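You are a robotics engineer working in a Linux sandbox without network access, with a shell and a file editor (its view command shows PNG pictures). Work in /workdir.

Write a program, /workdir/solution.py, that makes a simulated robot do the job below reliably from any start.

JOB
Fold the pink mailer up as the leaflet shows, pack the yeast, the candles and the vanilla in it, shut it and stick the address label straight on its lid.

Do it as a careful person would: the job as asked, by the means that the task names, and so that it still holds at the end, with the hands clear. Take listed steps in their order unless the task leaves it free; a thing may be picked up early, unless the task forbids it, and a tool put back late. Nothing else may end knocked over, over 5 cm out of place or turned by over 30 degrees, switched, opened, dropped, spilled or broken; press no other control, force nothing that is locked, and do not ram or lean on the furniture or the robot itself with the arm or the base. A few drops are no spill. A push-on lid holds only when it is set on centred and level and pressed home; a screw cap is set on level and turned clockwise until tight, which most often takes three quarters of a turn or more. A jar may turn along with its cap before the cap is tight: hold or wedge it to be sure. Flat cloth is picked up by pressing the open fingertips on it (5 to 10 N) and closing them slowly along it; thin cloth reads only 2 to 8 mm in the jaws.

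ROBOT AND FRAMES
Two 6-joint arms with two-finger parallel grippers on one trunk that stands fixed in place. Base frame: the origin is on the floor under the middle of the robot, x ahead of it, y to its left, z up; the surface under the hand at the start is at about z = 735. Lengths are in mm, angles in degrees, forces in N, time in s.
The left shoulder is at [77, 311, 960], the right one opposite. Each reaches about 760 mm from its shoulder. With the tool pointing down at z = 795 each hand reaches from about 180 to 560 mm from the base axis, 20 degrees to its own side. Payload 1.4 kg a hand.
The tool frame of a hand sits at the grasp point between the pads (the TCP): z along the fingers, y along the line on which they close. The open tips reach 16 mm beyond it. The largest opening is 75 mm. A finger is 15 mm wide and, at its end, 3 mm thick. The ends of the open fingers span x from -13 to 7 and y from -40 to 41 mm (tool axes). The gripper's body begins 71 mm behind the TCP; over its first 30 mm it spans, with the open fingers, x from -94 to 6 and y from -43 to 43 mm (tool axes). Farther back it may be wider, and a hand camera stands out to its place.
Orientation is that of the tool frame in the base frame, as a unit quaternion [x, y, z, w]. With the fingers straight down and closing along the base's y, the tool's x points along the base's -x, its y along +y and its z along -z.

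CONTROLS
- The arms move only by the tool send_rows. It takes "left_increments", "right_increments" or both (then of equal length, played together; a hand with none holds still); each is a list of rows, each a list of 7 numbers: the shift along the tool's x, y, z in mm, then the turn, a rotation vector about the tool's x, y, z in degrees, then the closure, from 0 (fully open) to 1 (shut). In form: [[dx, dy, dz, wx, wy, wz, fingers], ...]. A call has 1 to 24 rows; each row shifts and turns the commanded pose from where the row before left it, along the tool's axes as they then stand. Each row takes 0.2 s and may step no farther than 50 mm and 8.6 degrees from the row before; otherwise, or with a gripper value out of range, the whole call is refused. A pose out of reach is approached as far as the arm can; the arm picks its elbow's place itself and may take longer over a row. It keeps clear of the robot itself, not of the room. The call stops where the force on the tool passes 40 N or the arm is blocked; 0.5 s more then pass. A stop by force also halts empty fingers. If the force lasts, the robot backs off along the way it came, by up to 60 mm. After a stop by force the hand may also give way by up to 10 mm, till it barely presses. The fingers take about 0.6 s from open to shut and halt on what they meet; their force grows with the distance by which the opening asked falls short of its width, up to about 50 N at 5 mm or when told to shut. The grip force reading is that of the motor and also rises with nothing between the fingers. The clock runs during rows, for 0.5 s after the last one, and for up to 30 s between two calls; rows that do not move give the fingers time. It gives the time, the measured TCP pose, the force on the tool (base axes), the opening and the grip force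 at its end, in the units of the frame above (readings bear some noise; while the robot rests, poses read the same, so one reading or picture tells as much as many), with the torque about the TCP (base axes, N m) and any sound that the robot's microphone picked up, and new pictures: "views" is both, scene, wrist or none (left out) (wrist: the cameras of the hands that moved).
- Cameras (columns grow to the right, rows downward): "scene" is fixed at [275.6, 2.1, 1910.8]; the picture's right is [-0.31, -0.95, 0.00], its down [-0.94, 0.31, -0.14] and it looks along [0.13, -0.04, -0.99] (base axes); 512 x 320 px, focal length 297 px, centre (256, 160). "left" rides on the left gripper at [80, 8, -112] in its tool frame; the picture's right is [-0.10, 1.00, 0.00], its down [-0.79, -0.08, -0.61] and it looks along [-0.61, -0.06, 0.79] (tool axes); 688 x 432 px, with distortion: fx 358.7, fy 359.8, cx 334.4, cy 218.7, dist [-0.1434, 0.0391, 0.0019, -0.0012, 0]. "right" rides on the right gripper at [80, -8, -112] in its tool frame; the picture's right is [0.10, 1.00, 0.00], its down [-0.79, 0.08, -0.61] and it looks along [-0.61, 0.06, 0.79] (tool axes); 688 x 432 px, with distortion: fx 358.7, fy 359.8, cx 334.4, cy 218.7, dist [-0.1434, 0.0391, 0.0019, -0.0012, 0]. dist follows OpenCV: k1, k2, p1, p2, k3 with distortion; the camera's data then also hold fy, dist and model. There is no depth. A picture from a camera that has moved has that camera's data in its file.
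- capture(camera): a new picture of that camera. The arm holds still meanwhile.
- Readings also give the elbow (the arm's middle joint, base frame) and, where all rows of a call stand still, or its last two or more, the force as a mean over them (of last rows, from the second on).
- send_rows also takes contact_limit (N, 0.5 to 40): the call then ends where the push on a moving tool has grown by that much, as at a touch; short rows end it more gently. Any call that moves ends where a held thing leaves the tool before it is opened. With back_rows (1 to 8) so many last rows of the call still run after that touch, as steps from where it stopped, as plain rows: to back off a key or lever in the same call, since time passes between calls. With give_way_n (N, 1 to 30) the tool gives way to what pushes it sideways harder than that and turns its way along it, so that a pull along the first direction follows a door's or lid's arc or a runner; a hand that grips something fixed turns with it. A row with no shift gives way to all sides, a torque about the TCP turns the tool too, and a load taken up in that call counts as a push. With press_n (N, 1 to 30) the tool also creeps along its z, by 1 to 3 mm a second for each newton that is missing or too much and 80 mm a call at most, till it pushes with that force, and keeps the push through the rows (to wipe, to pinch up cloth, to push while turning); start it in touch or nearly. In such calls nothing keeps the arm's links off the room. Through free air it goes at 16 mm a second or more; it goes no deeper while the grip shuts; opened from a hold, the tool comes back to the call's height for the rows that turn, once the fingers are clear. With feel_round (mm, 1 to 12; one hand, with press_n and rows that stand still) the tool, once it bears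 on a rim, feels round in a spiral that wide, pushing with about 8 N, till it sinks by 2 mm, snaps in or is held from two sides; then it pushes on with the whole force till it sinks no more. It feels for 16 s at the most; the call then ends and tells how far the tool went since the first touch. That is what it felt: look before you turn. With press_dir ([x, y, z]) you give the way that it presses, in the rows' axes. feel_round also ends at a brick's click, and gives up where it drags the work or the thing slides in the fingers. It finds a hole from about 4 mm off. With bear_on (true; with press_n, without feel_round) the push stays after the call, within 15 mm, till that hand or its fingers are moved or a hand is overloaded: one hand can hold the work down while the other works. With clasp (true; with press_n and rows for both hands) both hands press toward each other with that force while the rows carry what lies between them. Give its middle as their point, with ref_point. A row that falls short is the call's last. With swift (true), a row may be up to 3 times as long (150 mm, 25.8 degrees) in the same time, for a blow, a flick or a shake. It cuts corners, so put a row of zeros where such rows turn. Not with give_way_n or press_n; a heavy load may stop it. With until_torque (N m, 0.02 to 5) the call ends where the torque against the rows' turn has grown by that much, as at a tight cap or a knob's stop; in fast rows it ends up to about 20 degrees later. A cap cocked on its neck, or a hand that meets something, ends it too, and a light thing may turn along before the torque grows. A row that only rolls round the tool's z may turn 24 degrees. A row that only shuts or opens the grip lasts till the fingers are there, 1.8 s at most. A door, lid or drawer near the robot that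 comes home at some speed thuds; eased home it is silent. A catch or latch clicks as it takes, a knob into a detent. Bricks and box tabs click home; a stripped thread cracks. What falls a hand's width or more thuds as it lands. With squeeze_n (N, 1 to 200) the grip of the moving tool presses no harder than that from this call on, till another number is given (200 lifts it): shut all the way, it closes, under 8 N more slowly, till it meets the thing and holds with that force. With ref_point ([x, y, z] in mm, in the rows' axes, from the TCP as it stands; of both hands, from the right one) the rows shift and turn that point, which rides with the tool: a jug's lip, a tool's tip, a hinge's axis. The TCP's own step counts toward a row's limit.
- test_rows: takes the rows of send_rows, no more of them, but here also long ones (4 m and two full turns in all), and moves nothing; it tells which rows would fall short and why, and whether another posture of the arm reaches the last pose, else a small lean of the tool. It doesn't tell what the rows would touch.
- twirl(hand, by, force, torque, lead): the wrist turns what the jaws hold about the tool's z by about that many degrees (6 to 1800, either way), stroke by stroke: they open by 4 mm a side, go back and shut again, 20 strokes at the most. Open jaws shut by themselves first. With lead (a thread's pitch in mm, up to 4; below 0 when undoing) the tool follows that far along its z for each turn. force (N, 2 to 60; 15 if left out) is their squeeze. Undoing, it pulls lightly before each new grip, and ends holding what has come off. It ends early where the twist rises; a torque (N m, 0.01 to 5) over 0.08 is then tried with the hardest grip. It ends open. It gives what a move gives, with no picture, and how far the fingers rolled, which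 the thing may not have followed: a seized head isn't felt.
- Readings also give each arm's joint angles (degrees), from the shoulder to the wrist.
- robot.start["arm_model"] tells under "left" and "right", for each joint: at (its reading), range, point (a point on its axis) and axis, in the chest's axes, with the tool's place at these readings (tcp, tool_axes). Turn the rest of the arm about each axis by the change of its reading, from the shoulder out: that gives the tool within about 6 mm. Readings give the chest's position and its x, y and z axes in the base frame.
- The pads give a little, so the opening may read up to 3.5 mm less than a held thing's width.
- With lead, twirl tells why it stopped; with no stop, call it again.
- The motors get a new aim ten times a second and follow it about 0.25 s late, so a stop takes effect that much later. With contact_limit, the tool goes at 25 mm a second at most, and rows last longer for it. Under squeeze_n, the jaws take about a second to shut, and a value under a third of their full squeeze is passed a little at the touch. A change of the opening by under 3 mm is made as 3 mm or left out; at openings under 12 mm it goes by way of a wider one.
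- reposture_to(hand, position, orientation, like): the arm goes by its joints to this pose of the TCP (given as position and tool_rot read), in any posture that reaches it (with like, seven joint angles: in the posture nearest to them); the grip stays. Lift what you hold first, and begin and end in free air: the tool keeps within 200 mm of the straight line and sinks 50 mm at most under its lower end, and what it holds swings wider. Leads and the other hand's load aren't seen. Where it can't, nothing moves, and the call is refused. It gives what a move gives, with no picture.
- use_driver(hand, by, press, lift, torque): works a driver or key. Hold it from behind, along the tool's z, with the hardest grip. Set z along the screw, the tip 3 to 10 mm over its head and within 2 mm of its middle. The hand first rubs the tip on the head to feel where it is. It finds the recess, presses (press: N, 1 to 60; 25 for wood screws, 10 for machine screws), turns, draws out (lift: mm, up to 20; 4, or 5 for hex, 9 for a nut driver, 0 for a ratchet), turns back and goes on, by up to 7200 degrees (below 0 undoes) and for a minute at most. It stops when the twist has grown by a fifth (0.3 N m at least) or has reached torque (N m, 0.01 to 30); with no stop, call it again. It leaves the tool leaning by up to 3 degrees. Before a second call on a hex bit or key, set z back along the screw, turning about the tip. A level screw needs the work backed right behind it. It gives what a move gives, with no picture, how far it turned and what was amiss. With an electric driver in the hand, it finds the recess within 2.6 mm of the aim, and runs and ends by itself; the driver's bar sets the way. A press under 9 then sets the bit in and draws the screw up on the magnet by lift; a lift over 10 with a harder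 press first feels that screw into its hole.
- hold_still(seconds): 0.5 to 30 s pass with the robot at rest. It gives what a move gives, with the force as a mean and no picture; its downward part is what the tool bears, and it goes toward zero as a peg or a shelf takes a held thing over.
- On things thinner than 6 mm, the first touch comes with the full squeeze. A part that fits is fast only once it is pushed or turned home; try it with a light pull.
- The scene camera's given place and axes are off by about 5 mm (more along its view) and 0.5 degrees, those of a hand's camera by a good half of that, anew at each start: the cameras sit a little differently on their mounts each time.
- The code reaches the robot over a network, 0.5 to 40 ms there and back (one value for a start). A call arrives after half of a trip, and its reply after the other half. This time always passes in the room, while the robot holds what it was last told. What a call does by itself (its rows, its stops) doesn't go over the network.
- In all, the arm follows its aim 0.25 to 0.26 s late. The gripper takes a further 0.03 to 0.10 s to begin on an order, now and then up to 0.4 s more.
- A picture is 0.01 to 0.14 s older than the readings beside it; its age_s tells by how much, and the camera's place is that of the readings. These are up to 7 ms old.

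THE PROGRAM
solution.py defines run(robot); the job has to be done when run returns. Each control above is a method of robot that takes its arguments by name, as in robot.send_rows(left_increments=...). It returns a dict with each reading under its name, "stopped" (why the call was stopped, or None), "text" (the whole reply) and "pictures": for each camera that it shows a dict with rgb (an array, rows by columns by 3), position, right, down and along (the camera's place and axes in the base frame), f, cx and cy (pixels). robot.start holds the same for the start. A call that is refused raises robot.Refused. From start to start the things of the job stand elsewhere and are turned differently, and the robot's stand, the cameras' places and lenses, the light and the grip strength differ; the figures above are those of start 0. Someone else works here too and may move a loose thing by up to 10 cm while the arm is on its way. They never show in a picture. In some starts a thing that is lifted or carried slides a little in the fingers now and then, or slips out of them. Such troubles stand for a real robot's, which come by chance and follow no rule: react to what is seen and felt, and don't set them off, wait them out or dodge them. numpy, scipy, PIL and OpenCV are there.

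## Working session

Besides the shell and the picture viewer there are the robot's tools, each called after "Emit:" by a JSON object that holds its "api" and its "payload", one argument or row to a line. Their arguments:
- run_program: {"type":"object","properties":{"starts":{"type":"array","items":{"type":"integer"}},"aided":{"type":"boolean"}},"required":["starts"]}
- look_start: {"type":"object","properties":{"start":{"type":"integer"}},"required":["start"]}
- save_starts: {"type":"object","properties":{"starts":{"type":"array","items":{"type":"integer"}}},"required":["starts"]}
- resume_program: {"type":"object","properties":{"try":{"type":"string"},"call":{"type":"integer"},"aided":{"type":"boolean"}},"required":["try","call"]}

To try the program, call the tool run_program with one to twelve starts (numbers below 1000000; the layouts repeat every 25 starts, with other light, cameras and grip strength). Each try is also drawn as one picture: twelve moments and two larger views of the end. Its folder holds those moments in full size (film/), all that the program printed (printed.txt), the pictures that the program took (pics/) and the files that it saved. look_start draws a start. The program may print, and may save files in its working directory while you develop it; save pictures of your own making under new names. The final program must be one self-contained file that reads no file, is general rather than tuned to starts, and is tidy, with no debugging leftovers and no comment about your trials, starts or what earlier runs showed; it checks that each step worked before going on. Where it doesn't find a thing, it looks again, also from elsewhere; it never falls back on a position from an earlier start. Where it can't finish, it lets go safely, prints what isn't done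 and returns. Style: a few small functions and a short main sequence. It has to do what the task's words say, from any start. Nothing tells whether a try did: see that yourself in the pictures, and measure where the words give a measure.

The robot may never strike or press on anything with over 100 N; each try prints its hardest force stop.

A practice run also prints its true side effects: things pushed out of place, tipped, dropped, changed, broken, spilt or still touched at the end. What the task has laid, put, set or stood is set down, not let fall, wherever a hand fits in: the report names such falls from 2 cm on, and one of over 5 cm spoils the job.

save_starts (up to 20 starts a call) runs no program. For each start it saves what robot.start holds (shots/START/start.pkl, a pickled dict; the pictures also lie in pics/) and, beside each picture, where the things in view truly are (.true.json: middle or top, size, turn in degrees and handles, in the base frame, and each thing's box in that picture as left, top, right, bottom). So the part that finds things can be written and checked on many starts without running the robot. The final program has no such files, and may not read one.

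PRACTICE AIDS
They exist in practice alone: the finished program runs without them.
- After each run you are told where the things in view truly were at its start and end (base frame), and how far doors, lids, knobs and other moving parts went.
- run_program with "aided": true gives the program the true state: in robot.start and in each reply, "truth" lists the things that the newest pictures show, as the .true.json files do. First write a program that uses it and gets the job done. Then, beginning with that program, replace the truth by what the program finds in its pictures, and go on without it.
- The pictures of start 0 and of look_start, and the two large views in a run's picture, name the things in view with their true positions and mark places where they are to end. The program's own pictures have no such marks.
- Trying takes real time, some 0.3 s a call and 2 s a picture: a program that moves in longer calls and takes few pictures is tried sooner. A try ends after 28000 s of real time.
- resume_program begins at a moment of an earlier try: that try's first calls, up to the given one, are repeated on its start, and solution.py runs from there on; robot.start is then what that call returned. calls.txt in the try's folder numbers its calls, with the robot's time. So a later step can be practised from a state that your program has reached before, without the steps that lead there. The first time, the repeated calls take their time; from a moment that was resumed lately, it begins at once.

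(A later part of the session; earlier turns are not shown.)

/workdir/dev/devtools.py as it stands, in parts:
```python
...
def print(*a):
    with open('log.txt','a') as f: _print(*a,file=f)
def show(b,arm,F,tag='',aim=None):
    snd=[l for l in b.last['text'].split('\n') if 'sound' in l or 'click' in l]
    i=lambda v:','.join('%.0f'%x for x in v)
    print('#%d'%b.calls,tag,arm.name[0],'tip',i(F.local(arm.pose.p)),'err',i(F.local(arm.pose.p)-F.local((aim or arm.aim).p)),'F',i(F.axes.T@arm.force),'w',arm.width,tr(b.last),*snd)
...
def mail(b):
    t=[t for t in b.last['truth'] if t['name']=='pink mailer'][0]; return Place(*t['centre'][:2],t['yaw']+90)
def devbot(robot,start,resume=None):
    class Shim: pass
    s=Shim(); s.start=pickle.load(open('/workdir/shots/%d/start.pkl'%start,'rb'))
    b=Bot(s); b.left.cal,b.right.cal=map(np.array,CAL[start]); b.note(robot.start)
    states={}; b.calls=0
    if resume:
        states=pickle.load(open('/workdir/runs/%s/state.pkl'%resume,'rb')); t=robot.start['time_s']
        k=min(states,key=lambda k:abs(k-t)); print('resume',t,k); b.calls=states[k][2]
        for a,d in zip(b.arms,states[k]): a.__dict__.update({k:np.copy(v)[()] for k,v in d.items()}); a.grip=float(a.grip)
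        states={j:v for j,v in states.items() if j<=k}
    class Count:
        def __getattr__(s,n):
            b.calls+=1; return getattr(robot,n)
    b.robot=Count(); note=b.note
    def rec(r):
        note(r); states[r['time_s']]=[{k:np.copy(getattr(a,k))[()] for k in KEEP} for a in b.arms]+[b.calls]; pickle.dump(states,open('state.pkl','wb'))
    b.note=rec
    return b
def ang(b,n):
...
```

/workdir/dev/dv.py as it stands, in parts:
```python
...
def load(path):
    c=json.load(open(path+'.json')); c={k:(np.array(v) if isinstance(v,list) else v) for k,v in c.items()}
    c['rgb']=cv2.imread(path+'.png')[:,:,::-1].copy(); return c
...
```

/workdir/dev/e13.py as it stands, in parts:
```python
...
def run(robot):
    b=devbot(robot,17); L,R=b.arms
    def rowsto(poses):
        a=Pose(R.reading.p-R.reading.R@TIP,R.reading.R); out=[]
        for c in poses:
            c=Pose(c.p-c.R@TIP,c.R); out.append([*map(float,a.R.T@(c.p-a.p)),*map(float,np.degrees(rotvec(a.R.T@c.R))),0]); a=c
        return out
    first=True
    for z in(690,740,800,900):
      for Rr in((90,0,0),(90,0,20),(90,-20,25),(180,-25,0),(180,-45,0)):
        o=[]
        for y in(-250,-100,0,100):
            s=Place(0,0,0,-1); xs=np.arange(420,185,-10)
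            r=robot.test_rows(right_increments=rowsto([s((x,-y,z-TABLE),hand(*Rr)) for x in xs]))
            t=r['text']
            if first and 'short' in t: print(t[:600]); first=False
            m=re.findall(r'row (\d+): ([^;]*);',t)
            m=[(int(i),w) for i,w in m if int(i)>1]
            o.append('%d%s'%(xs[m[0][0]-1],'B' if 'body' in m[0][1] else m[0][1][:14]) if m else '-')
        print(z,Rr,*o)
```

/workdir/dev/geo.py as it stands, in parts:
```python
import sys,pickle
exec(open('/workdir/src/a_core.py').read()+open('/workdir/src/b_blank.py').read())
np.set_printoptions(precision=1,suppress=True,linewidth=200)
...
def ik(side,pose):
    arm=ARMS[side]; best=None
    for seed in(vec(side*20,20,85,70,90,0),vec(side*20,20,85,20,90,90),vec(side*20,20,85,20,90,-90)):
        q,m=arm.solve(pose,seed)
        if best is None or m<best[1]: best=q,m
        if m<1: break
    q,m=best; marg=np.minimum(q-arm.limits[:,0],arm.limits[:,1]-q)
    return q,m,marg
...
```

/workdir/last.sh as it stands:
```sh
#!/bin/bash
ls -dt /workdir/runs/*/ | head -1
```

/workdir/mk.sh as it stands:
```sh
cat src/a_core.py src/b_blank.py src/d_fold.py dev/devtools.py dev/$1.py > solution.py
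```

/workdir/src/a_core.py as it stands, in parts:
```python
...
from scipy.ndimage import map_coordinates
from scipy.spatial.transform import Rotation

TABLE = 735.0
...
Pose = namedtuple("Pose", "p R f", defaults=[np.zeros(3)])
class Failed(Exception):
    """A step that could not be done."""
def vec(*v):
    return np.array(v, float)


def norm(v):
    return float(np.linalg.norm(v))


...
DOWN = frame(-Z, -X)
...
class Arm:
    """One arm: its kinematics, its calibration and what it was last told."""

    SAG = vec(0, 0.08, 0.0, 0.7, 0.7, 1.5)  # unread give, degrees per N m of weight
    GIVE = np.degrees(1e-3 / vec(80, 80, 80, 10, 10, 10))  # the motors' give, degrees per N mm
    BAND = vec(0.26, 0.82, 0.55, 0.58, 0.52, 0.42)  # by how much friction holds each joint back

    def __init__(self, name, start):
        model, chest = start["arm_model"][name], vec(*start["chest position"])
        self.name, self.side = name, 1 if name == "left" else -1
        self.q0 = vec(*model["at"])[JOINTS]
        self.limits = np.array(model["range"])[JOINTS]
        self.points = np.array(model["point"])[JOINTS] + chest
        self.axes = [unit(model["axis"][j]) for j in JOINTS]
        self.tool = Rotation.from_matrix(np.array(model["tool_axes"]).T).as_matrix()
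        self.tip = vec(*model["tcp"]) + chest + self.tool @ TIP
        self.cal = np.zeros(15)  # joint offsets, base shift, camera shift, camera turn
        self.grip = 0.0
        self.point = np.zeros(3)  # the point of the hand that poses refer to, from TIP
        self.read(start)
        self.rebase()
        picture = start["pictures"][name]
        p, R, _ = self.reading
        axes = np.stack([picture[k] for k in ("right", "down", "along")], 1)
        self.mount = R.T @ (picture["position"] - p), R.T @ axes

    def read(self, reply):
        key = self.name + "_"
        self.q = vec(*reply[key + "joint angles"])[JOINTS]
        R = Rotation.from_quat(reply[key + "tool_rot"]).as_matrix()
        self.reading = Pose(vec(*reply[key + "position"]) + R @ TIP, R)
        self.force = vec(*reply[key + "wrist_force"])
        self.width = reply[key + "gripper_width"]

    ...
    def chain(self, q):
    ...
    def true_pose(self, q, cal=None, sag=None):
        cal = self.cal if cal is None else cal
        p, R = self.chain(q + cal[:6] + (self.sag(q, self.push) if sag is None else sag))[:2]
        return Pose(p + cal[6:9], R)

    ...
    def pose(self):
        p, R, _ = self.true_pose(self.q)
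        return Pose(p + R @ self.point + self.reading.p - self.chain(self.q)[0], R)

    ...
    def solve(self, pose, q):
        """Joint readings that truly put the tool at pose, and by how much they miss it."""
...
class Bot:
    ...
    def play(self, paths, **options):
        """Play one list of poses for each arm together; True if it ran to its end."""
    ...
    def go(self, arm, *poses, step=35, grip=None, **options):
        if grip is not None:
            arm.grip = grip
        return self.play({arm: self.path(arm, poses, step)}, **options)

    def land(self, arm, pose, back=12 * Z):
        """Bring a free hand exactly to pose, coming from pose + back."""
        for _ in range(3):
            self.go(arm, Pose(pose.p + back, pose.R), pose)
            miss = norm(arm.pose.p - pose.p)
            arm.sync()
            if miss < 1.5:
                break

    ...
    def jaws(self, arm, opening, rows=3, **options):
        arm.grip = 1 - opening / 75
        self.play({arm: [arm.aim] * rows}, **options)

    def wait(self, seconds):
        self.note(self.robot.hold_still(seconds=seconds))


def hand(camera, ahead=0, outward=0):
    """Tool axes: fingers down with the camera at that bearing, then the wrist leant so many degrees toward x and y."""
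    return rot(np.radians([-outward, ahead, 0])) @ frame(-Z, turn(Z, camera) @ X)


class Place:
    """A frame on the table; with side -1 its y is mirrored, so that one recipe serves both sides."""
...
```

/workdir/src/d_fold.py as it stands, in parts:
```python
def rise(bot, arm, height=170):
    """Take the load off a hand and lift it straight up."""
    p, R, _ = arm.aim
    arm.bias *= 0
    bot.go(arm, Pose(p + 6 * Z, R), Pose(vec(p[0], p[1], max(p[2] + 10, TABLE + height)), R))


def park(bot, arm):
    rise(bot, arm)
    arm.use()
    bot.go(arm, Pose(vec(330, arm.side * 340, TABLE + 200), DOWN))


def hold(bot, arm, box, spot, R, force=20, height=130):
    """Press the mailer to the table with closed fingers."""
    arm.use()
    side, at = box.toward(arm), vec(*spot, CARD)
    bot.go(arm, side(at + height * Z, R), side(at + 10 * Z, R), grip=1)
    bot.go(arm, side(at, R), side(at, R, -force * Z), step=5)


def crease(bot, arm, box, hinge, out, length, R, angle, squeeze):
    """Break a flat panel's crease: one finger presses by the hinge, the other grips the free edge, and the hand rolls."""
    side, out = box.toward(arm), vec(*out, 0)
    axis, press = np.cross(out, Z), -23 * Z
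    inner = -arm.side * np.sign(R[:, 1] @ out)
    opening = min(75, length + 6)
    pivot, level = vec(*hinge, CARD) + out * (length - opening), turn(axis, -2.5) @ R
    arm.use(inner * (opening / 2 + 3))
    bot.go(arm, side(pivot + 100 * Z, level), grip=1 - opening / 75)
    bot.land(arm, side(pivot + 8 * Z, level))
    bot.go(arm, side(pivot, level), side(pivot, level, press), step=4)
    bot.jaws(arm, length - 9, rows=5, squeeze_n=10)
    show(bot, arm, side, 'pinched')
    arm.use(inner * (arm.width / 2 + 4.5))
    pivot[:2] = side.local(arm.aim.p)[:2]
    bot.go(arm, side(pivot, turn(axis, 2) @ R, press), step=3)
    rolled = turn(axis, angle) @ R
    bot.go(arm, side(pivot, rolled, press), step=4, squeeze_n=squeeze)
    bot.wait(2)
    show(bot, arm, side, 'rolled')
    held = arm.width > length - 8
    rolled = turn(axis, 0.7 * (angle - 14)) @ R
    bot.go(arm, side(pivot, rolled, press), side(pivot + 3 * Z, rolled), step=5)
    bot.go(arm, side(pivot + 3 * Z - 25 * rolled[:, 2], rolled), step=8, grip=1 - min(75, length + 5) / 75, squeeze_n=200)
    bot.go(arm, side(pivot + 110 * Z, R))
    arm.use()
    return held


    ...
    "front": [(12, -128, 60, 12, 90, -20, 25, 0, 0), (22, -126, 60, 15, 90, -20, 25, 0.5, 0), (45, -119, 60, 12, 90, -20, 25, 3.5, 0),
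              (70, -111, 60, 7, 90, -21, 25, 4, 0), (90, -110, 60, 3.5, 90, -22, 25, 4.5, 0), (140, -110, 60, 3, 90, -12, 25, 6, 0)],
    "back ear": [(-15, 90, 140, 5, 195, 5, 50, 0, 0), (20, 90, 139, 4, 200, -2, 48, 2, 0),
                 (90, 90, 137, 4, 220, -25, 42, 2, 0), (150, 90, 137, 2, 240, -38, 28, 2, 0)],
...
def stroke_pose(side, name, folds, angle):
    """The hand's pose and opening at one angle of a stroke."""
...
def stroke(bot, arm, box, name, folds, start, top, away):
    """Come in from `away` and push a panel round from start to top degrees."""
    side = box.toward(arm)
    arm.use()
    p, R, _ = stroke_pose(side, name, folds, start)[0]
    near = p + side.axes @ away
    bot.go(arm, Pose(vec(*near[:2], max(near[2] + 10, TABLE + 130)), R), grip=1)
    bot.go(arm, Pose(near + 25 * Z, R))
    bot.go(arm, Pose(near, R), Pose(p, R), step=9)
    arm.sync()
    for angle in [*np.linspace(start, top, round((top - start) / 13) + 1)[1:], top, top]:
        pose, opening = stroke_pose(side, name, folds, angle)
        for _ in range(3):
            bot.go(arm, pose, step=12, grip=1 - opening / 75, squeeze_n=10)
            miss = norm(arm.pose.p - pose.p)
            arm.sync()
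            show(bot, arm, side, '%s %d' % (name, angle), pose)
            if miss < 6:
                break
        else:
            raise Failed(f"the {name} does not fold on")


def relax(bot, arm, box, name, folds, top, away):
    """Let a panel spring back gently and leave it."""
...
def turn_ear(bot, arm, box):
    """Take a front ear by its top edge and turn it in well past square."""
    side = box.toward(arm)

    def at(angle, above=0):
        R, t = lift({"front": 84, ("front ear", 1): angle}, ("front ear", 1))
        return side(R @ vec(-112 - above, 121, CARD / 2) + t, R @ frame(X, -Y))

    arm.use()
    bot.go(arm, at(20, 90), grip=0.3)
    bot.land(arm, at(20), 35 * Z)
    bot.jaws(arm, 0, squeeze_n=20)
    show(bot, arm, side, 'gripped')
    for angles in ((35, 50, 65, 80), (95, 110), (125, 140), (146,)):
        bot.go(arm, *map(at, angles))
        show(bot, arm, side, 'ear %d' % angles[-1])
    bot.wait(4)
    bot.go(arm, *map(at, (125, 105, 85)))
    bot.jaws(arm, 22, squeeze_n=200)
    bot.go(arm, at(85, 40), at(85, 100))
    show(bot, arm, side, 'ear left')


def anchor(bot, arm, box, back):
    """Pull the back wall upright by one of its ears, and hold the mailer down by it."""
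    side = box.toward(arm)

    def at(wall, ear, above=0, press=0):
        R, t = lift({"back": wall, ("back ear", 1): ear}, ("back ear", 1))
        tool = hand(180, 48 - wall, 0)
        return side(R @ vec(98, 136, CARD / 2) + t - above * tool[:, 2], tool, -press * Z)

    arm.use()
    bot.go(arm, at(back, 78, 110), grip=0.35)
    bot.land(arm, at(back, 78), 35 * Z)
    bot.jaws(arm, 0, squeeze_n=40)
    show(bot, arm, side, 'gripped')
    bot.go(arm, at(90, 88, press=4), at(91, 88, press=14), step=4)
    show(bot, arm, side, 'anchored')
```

Emit:
{"api": "resume_program", "payload": {
  "try": "030_start17",
  "call": 143,
  "aided": true
}}

```text
start 17: the program crashed; ended at 312 s after 4 calls; force stops 0; side effects: mo box is still touched; picture: runs/034_start17/film.png
truly, at the start (base frame, mm): pink mailer middle [386.0, -38.0, 736.0], turned -91.0 degrees; yeast middle [507.0, 184.0, 745.0], turned 140.0 degrees; pink mailer inside top [390.0, -38.0, 738.0], turned -91.0 degrees; candles middle [479.0, 285.0, 744.0], turned 82.0 degrees; vanilla middle [474.0, 392.0, 744.0], turned 102.0 degrees; address label middle [432.0, -404.0, 810.0], turned -98.0 degrees; pink mailer left inner wall middle [389.0, 170.0, 736.0], turned to 0.0 degrees (shut 90.0, open 0.0); pink mailer left wall top middle [388.0, 133.0, 736.0], turned to 0.0 degrees (shut 90.0, open 0.0); pink mailer left outer wall middle [388.0, 95.0, 736.0], turned to 0.0 degrees (shut 90.0, open 0.0); pink mailer left front ear middle [293.0, 86.0, 736.0], turned to -0.0 degrees (shut 90.0, open 0.0); pink mailer left back ear middle [482.0, 83.0, 736.0], turned to 0.0 degrees (shut 90.0, open 0.0); label feeder middle [472.0, -409.0, 772.0], turned -98.0 degrees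; pink mailer left lid wing middle [578.0, 72.0, 736.0], turned to 0.0 degrees (shut 90.0, open 0.0); pink mailer front wall middle [290.0, -37.0, 736.0], turned to 0.0 degrees (shut 90.0, open 0.0); pink mailer back wall middle [482.0, -40.0, 736.0], turned to -0.0 degrees (shut 90.0, open 0.0); pink mailer right inner wall middle [383.0, -246.0, 736.0], turned to 0.0 degrees (shut 90.0, open 0.0)
truly, at the end (base frame, mm): pink mailer middle [422.0, -37.0, 736.0], turned -86.0 degrees; yeast middle [511.0, 185.0, 745.0], turned 140.0 degrees; pink mailer inside top [426.0, -36.0, 738.0], turned -86.0 degrees; candles middle [479.0, 285.0, 744.0], turned 82.0 degrees; vanilla middle [474.0, 392.0, 744.0], turned 102.0 degrees; address label middle [432.0, -404.0, 810.0], turned -98.0 degrees; pink mailer front wall middle [354.0, -41.0, 770.0], turned to 79.4 degrees (shut 90.0, open 0.0); pink mailer back wall middle [498.0, -31.0, 768.0], turned to 64.1 degrees (shut 90.0, open 0.0); pink mailer left front ear middle [375.0, 58.0, 774.0], turned to 84.2 degrees (shut 90.0, open 0.0); pink mailer left back ear middle [466.0, 67.0, 778.0], turned to 78.0 degrees (shut 90.0, open 0.0); pink mailer left outer wall middle [413.0, 96.0, 736.0], turned to 0.0 degrees (shut 90.0, open 0.0); pink mailer right outer wall middle [430.0, -169.0, 737.0], turned to 0.1 degrees (shut 90.0, open 0.0); pink mailer lid middle [538.0, -29.0, 853.0], turned to 0.8 degrees (shut 90.0, open 0.0); pink mailer right front ear middle [362.0, -163.0, 769.0], turned to -1.2 degrees (shut 90.0, open 0.0); pink mailer right back ear middle [506.0, -154.0, 766.0], turned to -1.3 degrees (shut 90.0, open 0.0); pink mailer left wall top middle [410.0, 134.0, 737.0], turned to 1.2 degrees (shut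 90.0, open 0.0)
truly, parts that move: pink mailer left inner wall turns from 90 (shut) to 0 (open) degrees: 0 at the start, 0 to 20.6 on the way, 20.6 at the end; pink mailer left wall top turns from 90 (shut) to 0 (open) degrees: 0 at the start, 0 to 1.2 on the way, 1.2 at the end; pink mailer left outer wall turns from 90 (shut) to 0 (open) degrees: 0 at the start, 0 to 0 on the way, 0 at the end; pink mailer left front ear turns from 90 (shut) to 0 (open) degrees: -0 at the start, -0 to 84.2 on the way, 84.2 at the end; pink mailer left back ear turns from 90 (shut) to 0 (open) degrees: 0 at the start, 0 to 78 on the way, 78 at the end; pink mailer left lid wing turns from 90 (shut) to 0 (open) degrees: 0 at the start, 0 to 0 on the way, -0 at the end; pink mailer front wall turns from 90 (shut) to 0 (open) degrees: 0 at the start, 0 to 79.4 on the way, 79.4 at the end; pink mailer back wall turns from 90 (shut) to 0 (open) degrees: -0 at the start, -0 to 64.1 on the way, 64.1 at the end
Traceback (most recent call last):
  File "solution.py", line 519, in run
    stroke(b,R,M,'back ear',F,-15,145,vec(5,45,35)); b.wait(4); relax(b,R,M,'back ear',F,145,vec(0,30,40)); rise(b,R)
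    ~~~~~~^^^^^^^^^^^^^^^^^^^^^^^^^^^^^^^^^^^^^^^^^
  File "solution.py", line 403, in stroke
    bot.go(arm, Pose(vec(*near[:2], max(near[2] + 10, TABLE + 130)), R), grip=1)
    ~~~~~~^^^^^^^^^^^^^^^^^^^^^^^^^^^^^^^^^^^^^^^^^^^^^^^^^^^^^^^^^^^^^^^^^^^^^^
  File "solution.py", line 219, in go
    return self.play({arm: self.path(arm, poses, step)}, **options)
           ~~~~~~~~~^^^^^^^^^^^^^^^^^^^^^^^^^^^^^^^^^^^^^^^^^^^^^^^
  File "solution.py", line 194, in play
    rows = {arm: arm.rows(poses) for arm, poses in paths.items()}
                 ~~~~~~~~^^^^^^^
  File "solution.py", line 165, in rows
    raise Failed(f"the {self.name} hand does not reach {pose.p.round()}")
<run_path>.Failed: the right hand does not reach [ 443. -244.  908.]
```

```bash
cd /workdir && cat $(./last.sh)/log.txt | grep -v -E "back ear (11|25|38|51|65|78|91|105|118|131) |side (26|39|52|65|78|90|103|116) | ear (80|110|140) " | cut -c1-170
```

```text
resume 299.3 299.3
```

```bash
cd /workdir && cat > dev/dry.py <<'E'
"""dry run of solution.py: python3 dev/dry.py RUN CALL [x y heading]"""
import sys,pickle,os,re,numpy as np
os.makedirs('/workdir/tmp/dry',exist_ok=True); os.chdir('/workdir/tmp/dry'); open('log.txt','w').close()
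G={}; exec(compile(open('/workdir/solution.py').read(),'solution.py','exec'),G)
run,call=sys.argv[1],int(sys.argv[2]); start=int(run.split('start')[1])
st=pickle.load(open('/workdir/shots/%d/start.pkl'%start,'rb'))
states=pickle.load(open('/workdir/runs/%s/state.pkl'%run,'rb')) if call else {}
t0=[k for k in states if states[k][2]==call][0] if call else 0.
truth=[dict(name='pink mailer',centre=[float(sys.argv[3]),float(sys.argv[4]),736],yaw=float(sys.argv[5])-90,tilt=0)] if len(sys.argv)>3 else states[t0][3]
arms=[G['Arm'](n,st) for n in('left','right')]; low={}
class Fake:
    class Refused(Exception): pass
    t=t0
    def reply(s,qs,grips):
        r=dict(time_s=s.t,stopped=None,text='',truth=truth,pictures={})
        for a,q,g in zip(arms,qs,grips):
            p,R=a.chain(q)[:2]; k=a.name+'_'
            r.update({k+'joint angles':list(np.insert(q,2,0)),k+'tool_rot':G['Rotation'].from_matrix(R).as_quat(),k+'position':p-R@G['TIP'],k+'wrist_force':[0,0,0],k+'gripper_width':round(max(2.5,75*(1-g)),1)})
        return r
    def step(s,dt):
        s.t+=dt; b=G['BOT'][0]; return s.reply([a.q_aim for a in b.arms],[a.grip for a in b.arms])
    def send_rows(s,**k): return s.step(.5+.2*len(k.get('left_increments') or k['right_increments']))
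    def hold_still(s,seconds): return s.step(seconds)
f=Fake(); f.start=f.reply([d['q_aim'] for d in states[t0][:2]],[0,0]) if call else {**st,'truth':truth}
G['run'](f); print('dry ok, t=%.0f calls %d'%(f.t,G['BOT'][0].calls))
E
python3 - <<'E'
s=open('/workdir/dev/devtools.py').read()
s=s.replace("+[b.calls];","+[b.calls,r.get('truth')];").replace("    b.note=rec\n","    b.note=rec; BOT.append(b)\n").replace("KEEP=","BOT=[]\nKEEP=")
open('/workdir/dev/devtools.py','w').write(s)
s=open('/workdir/src/a_core.py').read()
s=s.replace('''    def land(self, arm''','''    def travel(self, arm, pose, grip=None):
        """Take a raised hand to pose by turning its joints evenly, never dipping on the way."""
        q, miss = arm.solve(pose, arm.HOME * vec(arm.side, 1, 1, 1, 1, 1))
        if miss > 3:
            raise Failed(f"the {arm.name} hand does not reach {pose.p.round()}")
        start, poses = arm.aim, []
        n = math.ceil(max(0.1, abs(q - arm.q_aim).max() / 6, norm(pose.p - start.p) / 38))
        for s in np.arange(1, n + 1) / n:
            p, R, _ = arm.true_pose(arm.q_aim + (q - arm.q_aim) * s)
            p = p + R @ arm.point
            poses.append(Pose(vec(p[0], p[1], max(p[2], start.p[2] + (pose.p[2] - start.p[2]) * s)), R))
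        if grip is not None:
            arm.grip = grip
        return self.play({arm: poses})

    def land(self, arm''')
s=s.replace('''    BAND = vec(''','''    HOME = vec(20, 20, 100, 40, 80, 0)
    BAND = vec(''')
open('/workdir/src/a_core.py','w').write(s)
s=open('/workdir/src/d_fold.py').read()
s=s.replace("bot.go(arm, Pose(vec(*near[:2], max(near[2] + 10, TABLE + 130)), R), grip=1)","bot.travel(arm, Pose(vec(*near[:2], max(near[2] + 10, TABLE + 130)), R), grip=1)")
s=s.replace("bot.go(arm, side(at + height * Z, R), side(at + 10 * Z, R), grip=1)","bot.travel(arm, side(at + height * Z, R), grip=1)\n    bot.go(arm, side(at + 15 * Z, R))")
s=s.replace("bot.go(arm, at(20, 90), grip=0.3)","bot.travel(arm, at(20, 90), grip=0.3)")
s=s.replace("bot.go(arm, at(back, 78, 110), grip=0.35)","bot.travel(arm, at(back, 78, 110), grip=0.35)")
s=s.replace("bot.go(arm, side(pivot + 100 * Z, level), grip=","bot.travel(arm, side(pivot + 100 * Z, level), grip=")
s=s.replace("bot.go(arm, Pose(vec(330, arm.side * 340","bot.travel(arm, Pose(vec(330, arm.side * 340")
open('/workdir/src/d_fold.py','w').write(s)
E
sh mk.sh e14; python3 dev/dry.py 030_start17 143 422 -37 4 2>&1 | tail -4
```

```text
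    ~~~~~~~~~~^^^^^^^^^^^^^^^^^^^^^^^^^^^^^^^^^^^^^^^^^^^^^^^^^^^^^^^^^^^^^^^^^^^^^^
  File "solution.py", line 226, in travel
    raise Failed(f"the {arm.name} hand does not reach {pose.p.round()}")
Failed: the right hand does not reach [ 528. -212.  865.]
```

```bash
cd /workdir && cat > tmp/r1.py <<'E'
exec(open('dev/geo.py').read()); exec(open('src/d_fold.py').read())
def chk(name,folds,angles,away,bases):
    for side,b in bases:
        pl=Place(*b,side); o=[]
        p,R,_=stroke_pose(pl,name,folds,angles[0])[0]; near=p+pl.axes@away
        for tag,P in [('hi',Pose(vec(*near[:2],max(near[2]+10,TABLE+130)),R)),('near',Pose(near,R))]+[(a,stroke_pose(pl,name,folds,a)[0]) for a in angles]:
            q,m,marg=ik(side,P); o.append('%s:%s'%(tag,'X%.0f'%m if m>1 else '%d@%d'%(marg.min(),marg.argmin())))
        print(name,side,b,*o)
if __name__=='__main__':
  chk('back ear',{'back':70},[-15,20,50,90,120,145],vec(5,45,35),[(-1,(422,-37,4)),(1,(422,-37,4)),(-1,(400,-30,0)),(1,(400,-30,0)),(-1,(380,-30,0))])
E
python3 tmp/r1.py
```

```text
back ear -1 (422, -37, 4) hi:X65 near:X35 -15:X11 20:34@3 50:41@4 90:46@4 120:50@2 145:42@5
back ear 1 (422, -37, 4) hi:21@3 near:32@3 -15:37@4 20:40@4 50:46@4 90:47@5 120:35@5 145:26@5
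back ear -1 (400, -30, 0) hi:3@3 near:13@3 -15:28@3 20:39@4 50:42@4 90:46@2 120:40@2 145:37@5
back ear 1 (400, -30, 0) hi:15@3 near:26@3 -15:37@4 20:40@4 50:45@4 90:47@2 120:39@5 145:30@5
back ear -1 (380, -30, 0) hi:9@3 near:19@3 -15:34@3 20:39@4 50:42@4 90:41@2 120:35@2 145:33@2
```

```bash
cd /workdir && sed -i 's/(-15, 90, 140, 5, 195, 5, 50, 0, 0), (20, 90, 139, 4, 200, -2, 48, 2, 0)/(-15, 90, 140, 8, 195, -10, 48, 0, 0), (20, 90, 139, 4, 200, -10, 48, 2, 0)/' src/d_fold.py && python3 tmp/r1.py && sh mk.sh e14; python3 dev/dry.py 030_start17 143 422 -37 4 2>&1 | tail -4
```

```text
back ear -1 (422, -37, 4) hi:21@3 near:33@3 -15:39@4 20:38@4 50:41@4 90:46@4 120:50@2 145:42@5
back ear 1 (422, -37, 4) hi:41@4 near:41@4 -15:43@4 20:43@4 50:48@4 90:47@5 120:35@5 145:26@5
back ear -1 (400, -30, 0) hi:36@3 near:38@4 -15:39@4 20:39@4 50:42@4 90:46@2 120:40@2 145:37@5
back ear 1 (400, -30, 0) hi:40@4 near:40@4 -15:41@4 20:41@4 50:46@4 90:47@2 120:39@5 145:30@5
back ear -1 (380, -30, 0) hi:38@4 near:38@4 -15:39@4 20:39@4 50:42@4 90:41@2 120:35@2 145:33@2
dry ok, t=398 calls 214
```

Emit:
{"api": "resume_program", "payload": {
  "try": "030_start17",
  "call": 143,
  "aided": true
}}

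```text
start 17: the program crashed; ended at 406 s after 68 calls; force stops 0; side effects: mo box left back ear is still touched; mo box right inner is still touched; mo box left front ear is still touched; picture: runs/035_start17/film.png
truly, at the start (base frame, mm): pink mailer middle [386.0, -38.0, 736.0], turned -91.0 degrees; yeast middle [507.0, 184.0, 745.0], turned 140.0 degrees; pink mailer inside top [390.0, -38.0, 738.0], turned -91.0 degrees; candles middle [479.0, 285.0, 744.0], turned 82.0 degrees; vanilla middle [474.0, 392.0, 744.0], turned 102.0 degrees; address label middle [432.0, -404.0, 810.0], turned -98.0 degrees; pink mailer left inner wall middle [389.0, 170.0, 736.0], turned to 0.0 degrees (shut 90.0, open 0.0); pink mailer left wall top middle [388.0, 133.0, 736.0], turned to 0.0 degrees (shut 90.0, open 0.0); pink mailer left outer wall middle [388.0, 95.0, 736.0], turned to 0.0 degrees (shut 90.0, open 0.0); pink mailer left front ear middle [293.0, 86.0, 736.0], turned to -0.0 degrees (shut 90.0, open 0.0); pink mailer left back ear middle [482.0, 83.0, 736.0], turned to 0.0 degrees (shut 90.0, open 0.0); label feeder middle [472.0, -409.0, 772.0], turned -98.0 degrees; pink mailer left lid wing middle [578.0, 72.0, 736.0], turned to 0.0 degrees (shut 90.0, open 0.0); pink mailer front wall middle [290.0, -37.0, 736.0], turned to 0.0 degrees (shut 90.0, open 0.0); pink mailer back wall middle [482.0, -40.0, 736.0], turned to -0.0 degrees (shut 90.0, open 0.0); pink mailer right inner wall middle [383.0, -246.0, 736.0], turned to 0.0 degrees (shut 90.0, open 0.0)
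truly, at the end (base frame, mm): pink mailer middle [431.0, -30.0, 736.0], turned -82.0 degrees; yeast middle [511.0, 185.0, 745.0], turned 140.0 degrees; pink mailer inside top [435.0, -30.0, 738.0], turned -82.0 degrees; candles middle [479.0, 285.0, 744.0], turned 82.0 degrees; vanilla middle [474.0, 392.0, 744.0], turned 102.0 degrees; address label middle [432.0, -404.0, 810.0], turned -98.0 degrees; pink mailer right inner wall middle [440.0, -96.0, 797.0], turned to 109.0 degrees (shut 90.0, open 0.0); pink mailer right wall top middle [444.0, -127.0, 809.0], turned to 6.3 degrees (shut 90.0, open 0.0); pink mailer left back ear middle [453.0, 70.0, 771.0], turned to 86.6 degrees (shut 90.0, open 0.0); pink mailer right outer wall middle [445.0, -127.0, 771.0], turned to 90.4 degrees (shut 90.0, open 0.0); pink mailer right front ear middle [403.0, -124.0, 774.0], turned to 103.3 degrees (shut 90.0, open 0.0); pink mailer left front ear middle [378.0, 63.0, 774.0], turned to 80.1 degrees (shut 90.0, open 0.0); pink mailer right back ear middle [479.0, -119.0, 771.0], turned to 90.1 degrees (shut 90.0, open 0.0); pink mailer left outer wall middle [413.0, 101.0, 737.0], turned to 0.1 degrees (shut 90.0, open 0.0); pink mailer left wall top middle [408.0, 139.0, 737.0], turned to 1.1 degrees (shut 90.0, open 0.0); pink mailer front wall middle [365.0, -39.0, 770.0], turned to 80.4 degrees (shut 90.0, open 0.0)
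truly, parts that move: pink mailer left inner wall turns from 90 (shut) to 0 (open) degrees: 0 at the start, 0 to 20.6 on the way, 20.6 at the end; pink mailer left wall top turns from 90 (shut) to 0 (open) degrees: 0 at the start, 0 to 1.2 on the way, 1.1 at the end; pink mailer left outer wall turns from 90 (shut) to 0 (open) degrees: 0 at the start, 0 to 0.1 on the way, 0.1 at the end; pink mailer left front ear turns from 90 (shut) to 0 (open) degrees: -0 at the start, -0 to 84.2 on the way, 80.1 at the end; pink mailer left back ear turns from 90 (shut) to 0 (open) degrees: 0 at the start, 0 to 89.4 on the way, 86.6 at the end; pink mailer left lid wing turns from 90 (shut) to 0 (open) degrees: 0 at the start, 0 to 0 on the way, -0 at the end; pink mailer front wall turns from 90 (shut) to 0 (open) degrees: 0 at the start, 0 to 80.4 on the way, 80.4 at the end; pink mailer back wall turns from 90 (shut) to 0 (open) degrees: -0 at the start, -0 to 87.4 on the way, 87.4 at the end
Traceback (most recent call last):
  File "solution.py", line 541, in run
    stroke(b,R,M,'side',{},14,270,vec(0,25,0))
    ~~~~~~^^^^^^^^^^^^^^^^^^^^^^^^^^^^^^^^^^^^
  File "solution.py", line 434, in stroke
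    raise Failed(f"the {name} does not fold on")
<run_path>.Failed: the side does not fold on
```

```bash
cd /workdir && cat $(./last.sh)/log.txt | grep -v -E "back ear (11|25|38|51|65|78|91|105|118|131) |side (26|39|52|65|78|90|103|116) | ear (80|110|140) " | cut -c1-170
```

```text
resume 299.3 299.3
#152 back ear -1 r tip 77,139,22 err -3,-0,-3 F 4,2,-3 w 0.0 M422,-37,736 y4 t0 B=68 F=79 Ri=21 eLB=78 eLF=84 eRB=8
#163 back ear 145 r tip 49,64,40 err 3,2,2 F -0,0,1 w 0.0 M422,-36,736 y4 t0 B=62 F=79 eLB=78 eLF=84 eRB=142
#164 back ear 145 r tip 44,62,36 err -2,-1,-1 F 1,1,1 w 0.0 M422,-36,736 y4 t0 B=62 F=79 eLB=78 eLF=84 eRB=141
#165 back ear 145 r tip 49,64,39 err 3,1,2 F -1,-1,1 w 0.0 M422,-36,736 y4 t0 B=62 F=79 eLB=78 eLF=84 eRB=144
#168 back ear left r tip 35,142,80 err 1,-1,-2 F -1,-1,-1 w 0.0 M422,-36,736 y4 t0 B=62 F=79 Ri=21 eLB=78 eLF=84 eRB=84
#175 gripped l tip 38,105,50 err 0,-0,-1 F -0,0,1 w 2.3 M427,-29,737 y6 t0 B=64 F=79 Li=21 eLB=89 eLF=84
#176 anchored l tip 19,99,35 err -1,3,-3 F 2,1,18 w 2.3 M428,-29,736 y6 t0 B=87 F=79 Li=21 eLB=89 eLF=84
#179 gripped r tip -63,120,50 err -4,1,-3 F -2,1,-1 w 3.6 M428,-29,736 y6 t0 B=87 eLB=89 eLF=84 eRB=84 eRF=20
#183 ear 146 r tip -49,76,53 err 3,3,-1 F 1,-0,1 w 2.7 M431,-30,736 y8 t0 B=87 F=80 eLB=87 eLF=81 eRB=84 eRF=144
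#187 ear left r tip -48,97,154 err 3,-0,1 F 0,-0,-1 w 21.6 M431,-31,736 y8 t0 B=87 F=80 Li=21 eLB=87 eLF=81 eRF=83
#200 side 129 r tip 3,113,112 err 2,-2,-0 F -2,1,1 w 70.0 M431,-30,736 y8 t0 Ri=53 Ro=73 Rt=11 eLB=87 eLF=81 eRB=88 eRF=85
#201 side 142 r tip 3,94,107 err 1,-1,1 F -1,0,2 w 70.2 M431,-30,736 y8 t0 Ri=53 Ro=83 Rt=11 eLB=87 eLF=81 eRB=89 eRF=88
#202 side 154 r tip 2,89,96 err 0,-0,0 F -0,0,3 w 70.2 M431,-30,736 y8 t0 Ri=62 Ro=83 Rt=12 eLB=87 eLF=81 eRB=89 eRF=88
#203 side 167 r tip -1,89,83 err -2,4,-3 F -2,1,2 w 70.2 M431,-30,736 y8 t0 Ri=78 Ro=81 Rt=13 eLB=87 eLF=81 eRB=89 eRF=87
#204 side 180 r tip -1,88,73 err -2,5,-2 F 0,1,3 w 70.2 M431,-30,736 y8 t0 Ri=90 Ro=81 Rt=13 eLB=87 eLF=81 eRB=89 eRF=87
#205 side 193 r tip -1,88,64 err -2,6,-1 F -1,1,4 w 67.1 M431,-30,736 y8 t0 Ri=103 Ro=81 Rt=11 eLB=87 eLF=81 eRB=89 eRF=89
#206 side 193 r tip -1,83,65 err -2,2,-0 F -1,0,2 w 64.3 M431,-30,736 y8 t0 Ri=103 Ro=81 Rt=10 eLB=87 eLF=81 eRB=89 eRF=87
#207 side 206 r tip -0,81,61 err -1,-2,6 F -0,-1,4 w 61.4 M431,-30,736 y8 t0 Ri=104 Ro=84 Rt=10 eLB=87 eLF=81 eRB=89 eRF=94
#208 side 206 r tip 0,80,60 err -0,-3,4 F -3,-2,9 w 61.4 M431,-30,736 y8 t0 Ri=105 Ro=86 Rt=9 eLB=87 eLF=81 eRB=89 eRF=98
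#209 side 218 r tip 1,76,57 err 0,-9,11 F -4,-2,13 w 55.8 M431,-30,736 y8 t0 Ri=107 Ro=89 Rt=7 eLB=87 eLF=80 eRB=89 eRF=102
#210 side 218 r tip 1,75,54 err 1,-9,7 F -5,-1,16 w 55.8 M431,-30,736 y8 t0 F=80 Ri=108 Ro=90 Rt=6 eLB=87 eLF=80 eRB=90 eRF=104
#211 side 218 r tip 2,76,52 err 1,-9,6 F -8,-1,18 w 55.8 M431,-30,736 y8 t0 F=80 Ri=109 Ro=90 Rt=6 eLB=87 eLF=80 eRB=90 eRF=103
```

```bash
cd /workdir
tail -12 runs/027_start17/solution.py; python3 - <<'E'
s=open('/workdir/src/d_fold.py').read()
s=s.replace("(140, -110, 60, 3, 90, -12, 25, 6, 0)]","(132, -110, 60, 3, 90, -14, 25, 5, 0), (155, -112, 60, 3, 90, -8, 22, 15, 0)]")
open('/workdir/src/d_fold.py','w').write(s)
E
```

```text
    v=[t['now'] for t in b.last['truth'] if SHORT.get(t['name'])==n]
    return v[0] if v else None
def run(robot):
    b=devbot(robot,17,resume='026_start17'); L,R=b.arms
    p,Rr,_=R.aim; b.go(R,Pose(p+30*Z,turn(Y,-20)@Rr),grip=0,squeeze_n=200); rise(b,R); R.use(); show(b,R,mail(b))
    hold(b,L,mail(b),(32,30),hand(90,0,35))
    M=mail(b)
    stroke(b,R,M,'front',{},12,138,vec(-20,0,0)); b.wait(5); relax(b,R,M,'front',{},138,vec(-15,0,20))
    rise(b,R); rise(b,L)
    hold(b,L,mail(b),(-5,150),hand(180,0,40))
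    M=mail(b)
    stroke(b,R,M,'back',{},35,136,vec(0,45,6)); b.wait(5); relax(b,R,M,'back',{},136,vec(0,60,20))
```

```bash
cd /workdir && cat > dev/e14.py <<'E'
def run(robot):
    b=devbot(robot,17,resume='027_start17'); L,R=b.arms
    L.bias*=0; R.bias*=0
    hold(b,L,mail(b),(32,30),hand(90,0,35))
    M=mail(b)
    stroke(b,R,M,'front',{},12,153,vec(-20,0,0)); b.wait(5); relax(b,R,M,'front',{},153,vec(-15,0,20))
    rise(b,R); rise(b,L)
    hold(b,L,mail(b),(-5,150),hand(180,0,40))
    M=mail(b)
    stroke(b,R,M,'back',{},40,136,vec(3,40,0)); b.wait(5); relax(b,R,M,'back',{},136,vec(0,60,20))
    F={'back':72}
    for a,h in((L,R),(R,L)):
        rise(b,L,200); rise(b,R,200); b.travel(a,Pose(vec(400,a.side*260,930),DOWN))
        hold(b,h,mail(b),(0,10),hand(90,0,30),height=170); M=mail(b)
        stroke(b,a,M,'back ear',F,-15,145,vec(5,45,35)); b.wait(4); relax(b,a,M,'back ear',F,145,vec(0,30,40)); rise(b,a)
    anchor(b,R,mail(b),66); rise(b,L)
    turn_ear(b,L,mail(b))
    M=mail(b)
    stroke(b,L,M,'side',{},14,270,vec(0,25,0))
    b.jaws(L,0,squeeze_n=25); show(b,L,M,'pinch')
    b.wait(2); show(b,L,M,'pinch')
    L.bias*=0
    b.jaws(L,40,squeeze_n=200); show(b,L,M,'open'); b.wait(2); show(b,L,M,'open')
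E
sh mk.sh e14; python3 dev/dry.py 027_start17 66 421 -37 3 2>&1 | tail -4
```

```text
dry ok, t=371 calls 208
```

Emit:
{"api": "resume_program", "payload": {
  "try": "027_start17",
  "call": 66,
  "aided": true
}}

```text
start 17: the program crashed; ended at 178 s after 13 calls; force stops 0; side effects: mo box is still touched; mo box front is still touched; picture: runs/036_start17/film.png
truly, at the start (base frame, mm): pink mailer middle [386.0, -38.0, 736.0], turned -91.0 degrees; yeast middle [507.0, 184.0, 745.0], turned 140.0 degrees; pink mailer inside top [390.0, -38.0, 738.0], turned -91.0 degrees; candles middle [479.0, 285.0, 744.0], turned 82.0 degrees; vanilla middle [474.0, 392.0, 744.0], turned 102.0 degrees; address label middle [432.0, -404.0, 810.0], turned -98.0 degrees; pink mailer left inner wall middle [389.0, 170.0, 736.0], turned to 0.0 degrees (shut 90.0, open 0.0); pink mailer left wall top middle [388.0, 133.0, 736.0], turned to 0.0 degrees (shut 90.0, open 0.0); pink mailer left outer wall middle [388.0, 95.0, 736.0], turned to 0.0 degrees (shut 90.0, open 0.0); pink mailer left front ear middle [293.0, 86.0, 736.0], turned to -0.0 degrees (shut 90.0, open 0.0); pink mailer left back ear middle [482.0, 83.0, 736.0], turned to 0.0 degrees (shut 90.0, open 0.0); label feeder middle [472.0, -409.0, 772.0], turned -98.0 degrees; pink mailer left lid wing middle [578.0, 72.0, 736.0], turned to 0.0 degrees (shut 90.0, open 0.0); pink mailer front wall middle [290.0, -37.0, 736.0], turned to 0.0 degrees (shut 90.0, open 0.0); pink mailer back wall middle [482.0, -40.0, 736.0], turned to -0.0 degrees (shut 90.0, open 0.0); pink mailer right inner wall middle [383.0, -246.0, 736.0], turned to 0.0 degrees (shut 90.0, open 0.0)
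truly, at the end (base frame, mm): pink mailer middle [424.0, -37.0, 736.0], turned -85.0 degrees; yeast middle [511.0, 185.0, 745.0], turned 140.0 degrees; pink mailer inside top [428.0, -37.0, 738.0], turned -85.0 degrees; candles middle [479.0, 285.0, 744.0], turned 82.0 degrees; vanilla middle [474.0, 392.0, 744.0], turned 102.0 degrees; address label middle [432.0, -404.0, 810.0], turned -98.0 degrees; pink mailer front wall middle [350.0, -43.0, 768.0], turned to 68.8 degrees (shut 90.0, open 0.0); pink mailer back wall middle [512.0, -30.0, 758.0], turned to 39.2 degrees (shut 90.0, open 0.0); pink mailer right front ear middle [360.0, -165.0, 767.0], turned to 0.2 degrees (shut 90.0, open 0.0); pink mailer left back ear middle [501.0, 92.0, 757.0], turned to -0.0 degrees (shut 90.0, open 0.0); pink mailer left outer wall middle [413.0, 95.0, 737.0], turned to 0.0 degrees (shut 90.0, open 0.0); pink mailer left front ear middle [341.0, 79.0, 767.0], turned to 0.3 degrees (shut 90.0, open 0.0); pink mailer right outer wall middle [434.0, -170.0, 737.0], turned to 0.0 degrees (shut 90.0, open 0.0); pink mailer left wall top middle [410.0, 133.0, 737.0], turned to 0.4 degrees (shut 90.0, open 0.0); pink mailer lid middle [585.0, -25.0, 818.0], turned to -0.4 degrees (shut 90.0, open 0.0); pink mailer right wall top middle [437.0, -208.0, 737.0], turned to 0.3 degrees (shut 90.0, open 0.0)
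truly, parts that move: pink mailer left inner wall turns from 90 (shut) to 0 (open) degrees: 0 at the start, 0 to 20.6 on the way, 20.6 at the end; pink mailer left wall top turns from 90 (shut) to 0 (open) degrees: 0 at the start, 0 to 0.4 on the way, 0.4 at the end; pink mailer left outer wall turns from 90 (shut) to 0 (open) degrees: 0 at the start, 0 to 0 on the way, 0 at the end; pink mailer left front ear turns from 90 (shut) to 0 (open) degrees: -0 at the start, -0 to 0.3 on the way, 0.3 at the end; pink mailer left back ear turns from 90 (shut) to 0 (open) degrees: 0 at the start, 0 to 0 on the way, -0 at the end; pink mailer left lid wing turns from 90 (shut) to 0 (open) degrees: 0 at the start, 0 to 0 on the way, -0 at the end; pink mailer front wall turns from 90 (shut) to 0 (open) degrees: 0 at the start, 0 to 68.8 on the way, 68.8 at the end; pink mailer back wall turns from 90 (shut) to 0 (open) degrees: -0 at the start, -0 to 39.2 on the way, 39.2 at the end
Traceback (most recent call last):
  File "solution.py", line 536, in run
    stroke(b,R,M,'front',{},12,153,vec(-20,0,0)); b.wait(5); relax(b,R,M,'front',{},153,vec(-15,0,20))
    ~~~~~~^^^^^^^^^^^^^^^^^^^^^^^^^^^^^^^^^^^^^^
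  File "solution.py", line 434, in stroke
    raise Failed(f"the {name} does not fold on")
<run_path>.Failed: the front does not fold on
```

```bash
cd /workdir && cat $(./last.sh)/log.txt | grep -v -E "back ear (-1|11|25|38|51|65|78|91|105|118|131|145) |side (26|39|52|65|78|90|103|116|129) | ear (80|110|140) |front ([0-9][0-9]|1[01][0-9]) |back [0-9]" | cut -c1-170
```

```text
resume 157.9 157.9
```

```bash
cd /workdir && python3 - <<'E'
s=open('/workdir/src/d_fold.py').read()
s=s.replace("            miss = norm(arm.pose.p - pose.p)\n","            lag = (pose.p - arm.pose.p) @ pose.f / max(0.1, norm(pose.f))\n").replace("""            if miss < 6:
                break
        else:
            raise Failed(f"the {name} does not fold on")
""","""            if lag < 4:
                break
        else:
            return False
    return True
""")
open('/workdir/src/d_fold.py','w').write(s)
s=open('/workdir/dev/e14.py').read()
s=s.replace("    stroke(b,L,M,'side',{},14,270,vec(0,25,0))","    if not stroke(b,L,M,'side',{},14,270,vec(0,25,0)): return")
open('/workdir/dev/e14.py','w').write(s)
E
sh mk.sh e14; python3 dev/dry.py 027_start17 66 421 -37 3 2>&1 | tail -4
```

```text
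dry ok, t=371 calls 208
```

Emit:
{"api": "resume_program", "payload": {
  "try": "027_start17",
  "call": 66,
  "aided": true
}}

```text
start 17: the program ran to its end; ended at 399 s after 148 calls; force stops 0; side effects: mo box right back ear is still touched; mo box lid is still touched; picture: runs/037_start17/film.png
truly, at the start (base frame, mm): pink mailer middle [386.0, -38.0, 736.0], turned -91.0 degrees; yeast middle [507.0, 184.0, 745.0], turned 140.0 degrees; pink mailer inside top [390.0, -38.0, 738.0], turned -91.0 degrees; candles middle [479.0, 285.0, 744.0], turned 82.0 degrees; vanilla middle [474.0, 392.0, 744.0], turned 102.0 degrees; address label middle [432.0, -404.0, 810.0], turned -98.0 degrees; pink mailer left inner wall middle [389.0, 170.0, 736.0], turned to 0.0 degrees (shut 90.0, open 0.0); pink mailer left wall top middle [388.0, 133.0, 736.0], turned to 0.0 degrees (shut 90.0, open 0.0); pink mailer left outer wall middle [388.0, 95.0, 736.0], turned to 0.0 degrees (shut 90.0, open 0.0); pink mailer left front ear middle [293.0, 86.0, 736.0], turned to -0.0 degrees (shut 90.0, open 0.0); pink mailer left back ear middle [482.0, 83.0, 736.0], turned to 0.0 degrees (shut 90.0, open 0.0); label feeder middle [472.0, -409.0, 772.0], turned -98.0 degrees; pink mailer left lid wing middle [578.0, 72.0, 736.0], turned to 0.0 degrees (shut 90.0, open 0.0); pink mailer front wall middle [290.0, -37.0, 736.0], turned to 0.0 degrees (shut 90.0, open 0.0); pink mailer back wall middle [482.0, -40.0, 736.0], turned to -0.0 degrees (shut 90.0, open 0.0); pink mailer right inner wall middle [383.0, -246.0, 736.0], turned to 0.0 degrees (shut 90.0, open 0.0)
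truly, at the end (base frame, mm): pink mailer middle [424.0, -31.0, 736.0], turned -86.0 degrees; yeast middle [514.0, 186.0, 745.0], turned 141.0 degrees; pink mailer inside top [428.0, -30.0, 738.0], turned -86.0 degrees; candles middle [479.0, 285.0, 744.0], turned 82.0 degrees; vanilla middle [474.0, 392.0, 744.0], turned 102.0 degrees; address label middle [432.0, -404.0, 810.0], turned -98.0 degrees; pink mailer right back ear middle [464.0, -124.0, 769.0], turned to 88.7 degrees (shut 90.0, open 0.0); pink mailer left front ear middle [379.0, 65.0, 773.0], turned to 82.1 degrees (shut 90.0, open 0.0); pink mailer left back ear middle [450.0, 68.0, 769.0], turned to 87.3 degrees (shut 90.0, open 0.0); pink mailer left outer wall middle [415.0, 102.0, 737.0], turned to 0.1 degrees (shut 90.0, open 0.0); pink mailer right outer wall middle [434.0, -163.0, 737.0], turned to 0.6 degrees (shut 90.0, open 0.0); pink mailer left wall top middle [412.0, 140.0, 737.0], turned to -1.2 degrees (shut 90.0, open 0.0); pink mailer right wall top middle [436.0, -201.0, 737.0], turned to 0.3 degrees (shut 90.0, open 0.0); pink mailer right front ear middle [351.0, -153.0, 767.0], turned to -36.1 degrees (shut 90.0, open 0.0); pink mailer right lid wing middle [491.0, -139.0, 866.0], turned to -0.0 degrees (shut 90.0, open 0.0); pink mailer back wall middle [484.0, -26.0, 771.0], turned to 92.2 degrees (shut 90.0, open 0.0)
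truly, parts that move: pink mailer left inner wall turns from 90 (shut) to 0 (open) degrees: 0 at the start, 0 to 41.6 on the way, 20.9 at the end; pink mailer left wall top turns from 90 (shut) to 0 (open) degrees: 0 at the start, -1.4 to 11.2 on the way, -1.2 at the end; pink mailer left outer wall turns from 90 (shut) to 0 (open) degrees: 0 at the start, -0.2 to 4.8 on the way, 0.1 at the end; pink mailer left front ear turns from 90 (shut) to 0 (open) degrees: -0 at the start, -68.7 to 141.6 on the way, 82.1 at the end; pink mailer left back ear turns from 90 (shut) to 0 (open) degrees: 0 at the start, -5.4 to 138.6 on the way, 87.3 at the end; pink mailer left lid wing turns from 90 (shut) to 0 (open) degrees: 0 at the start, -1.4 to 0 on the way, -1.4 at the end; pink mailer front wall turns from 90 (shut) to 0 (open) degrees: 0 at the start, 0 to 158.2 on the way, 82.5 at the end; pink mailer back wall turns from 90 (shut) to 0 (open) degrees: -0 at the start, -0 to 108.9 on the way, 92.2 at the end
```

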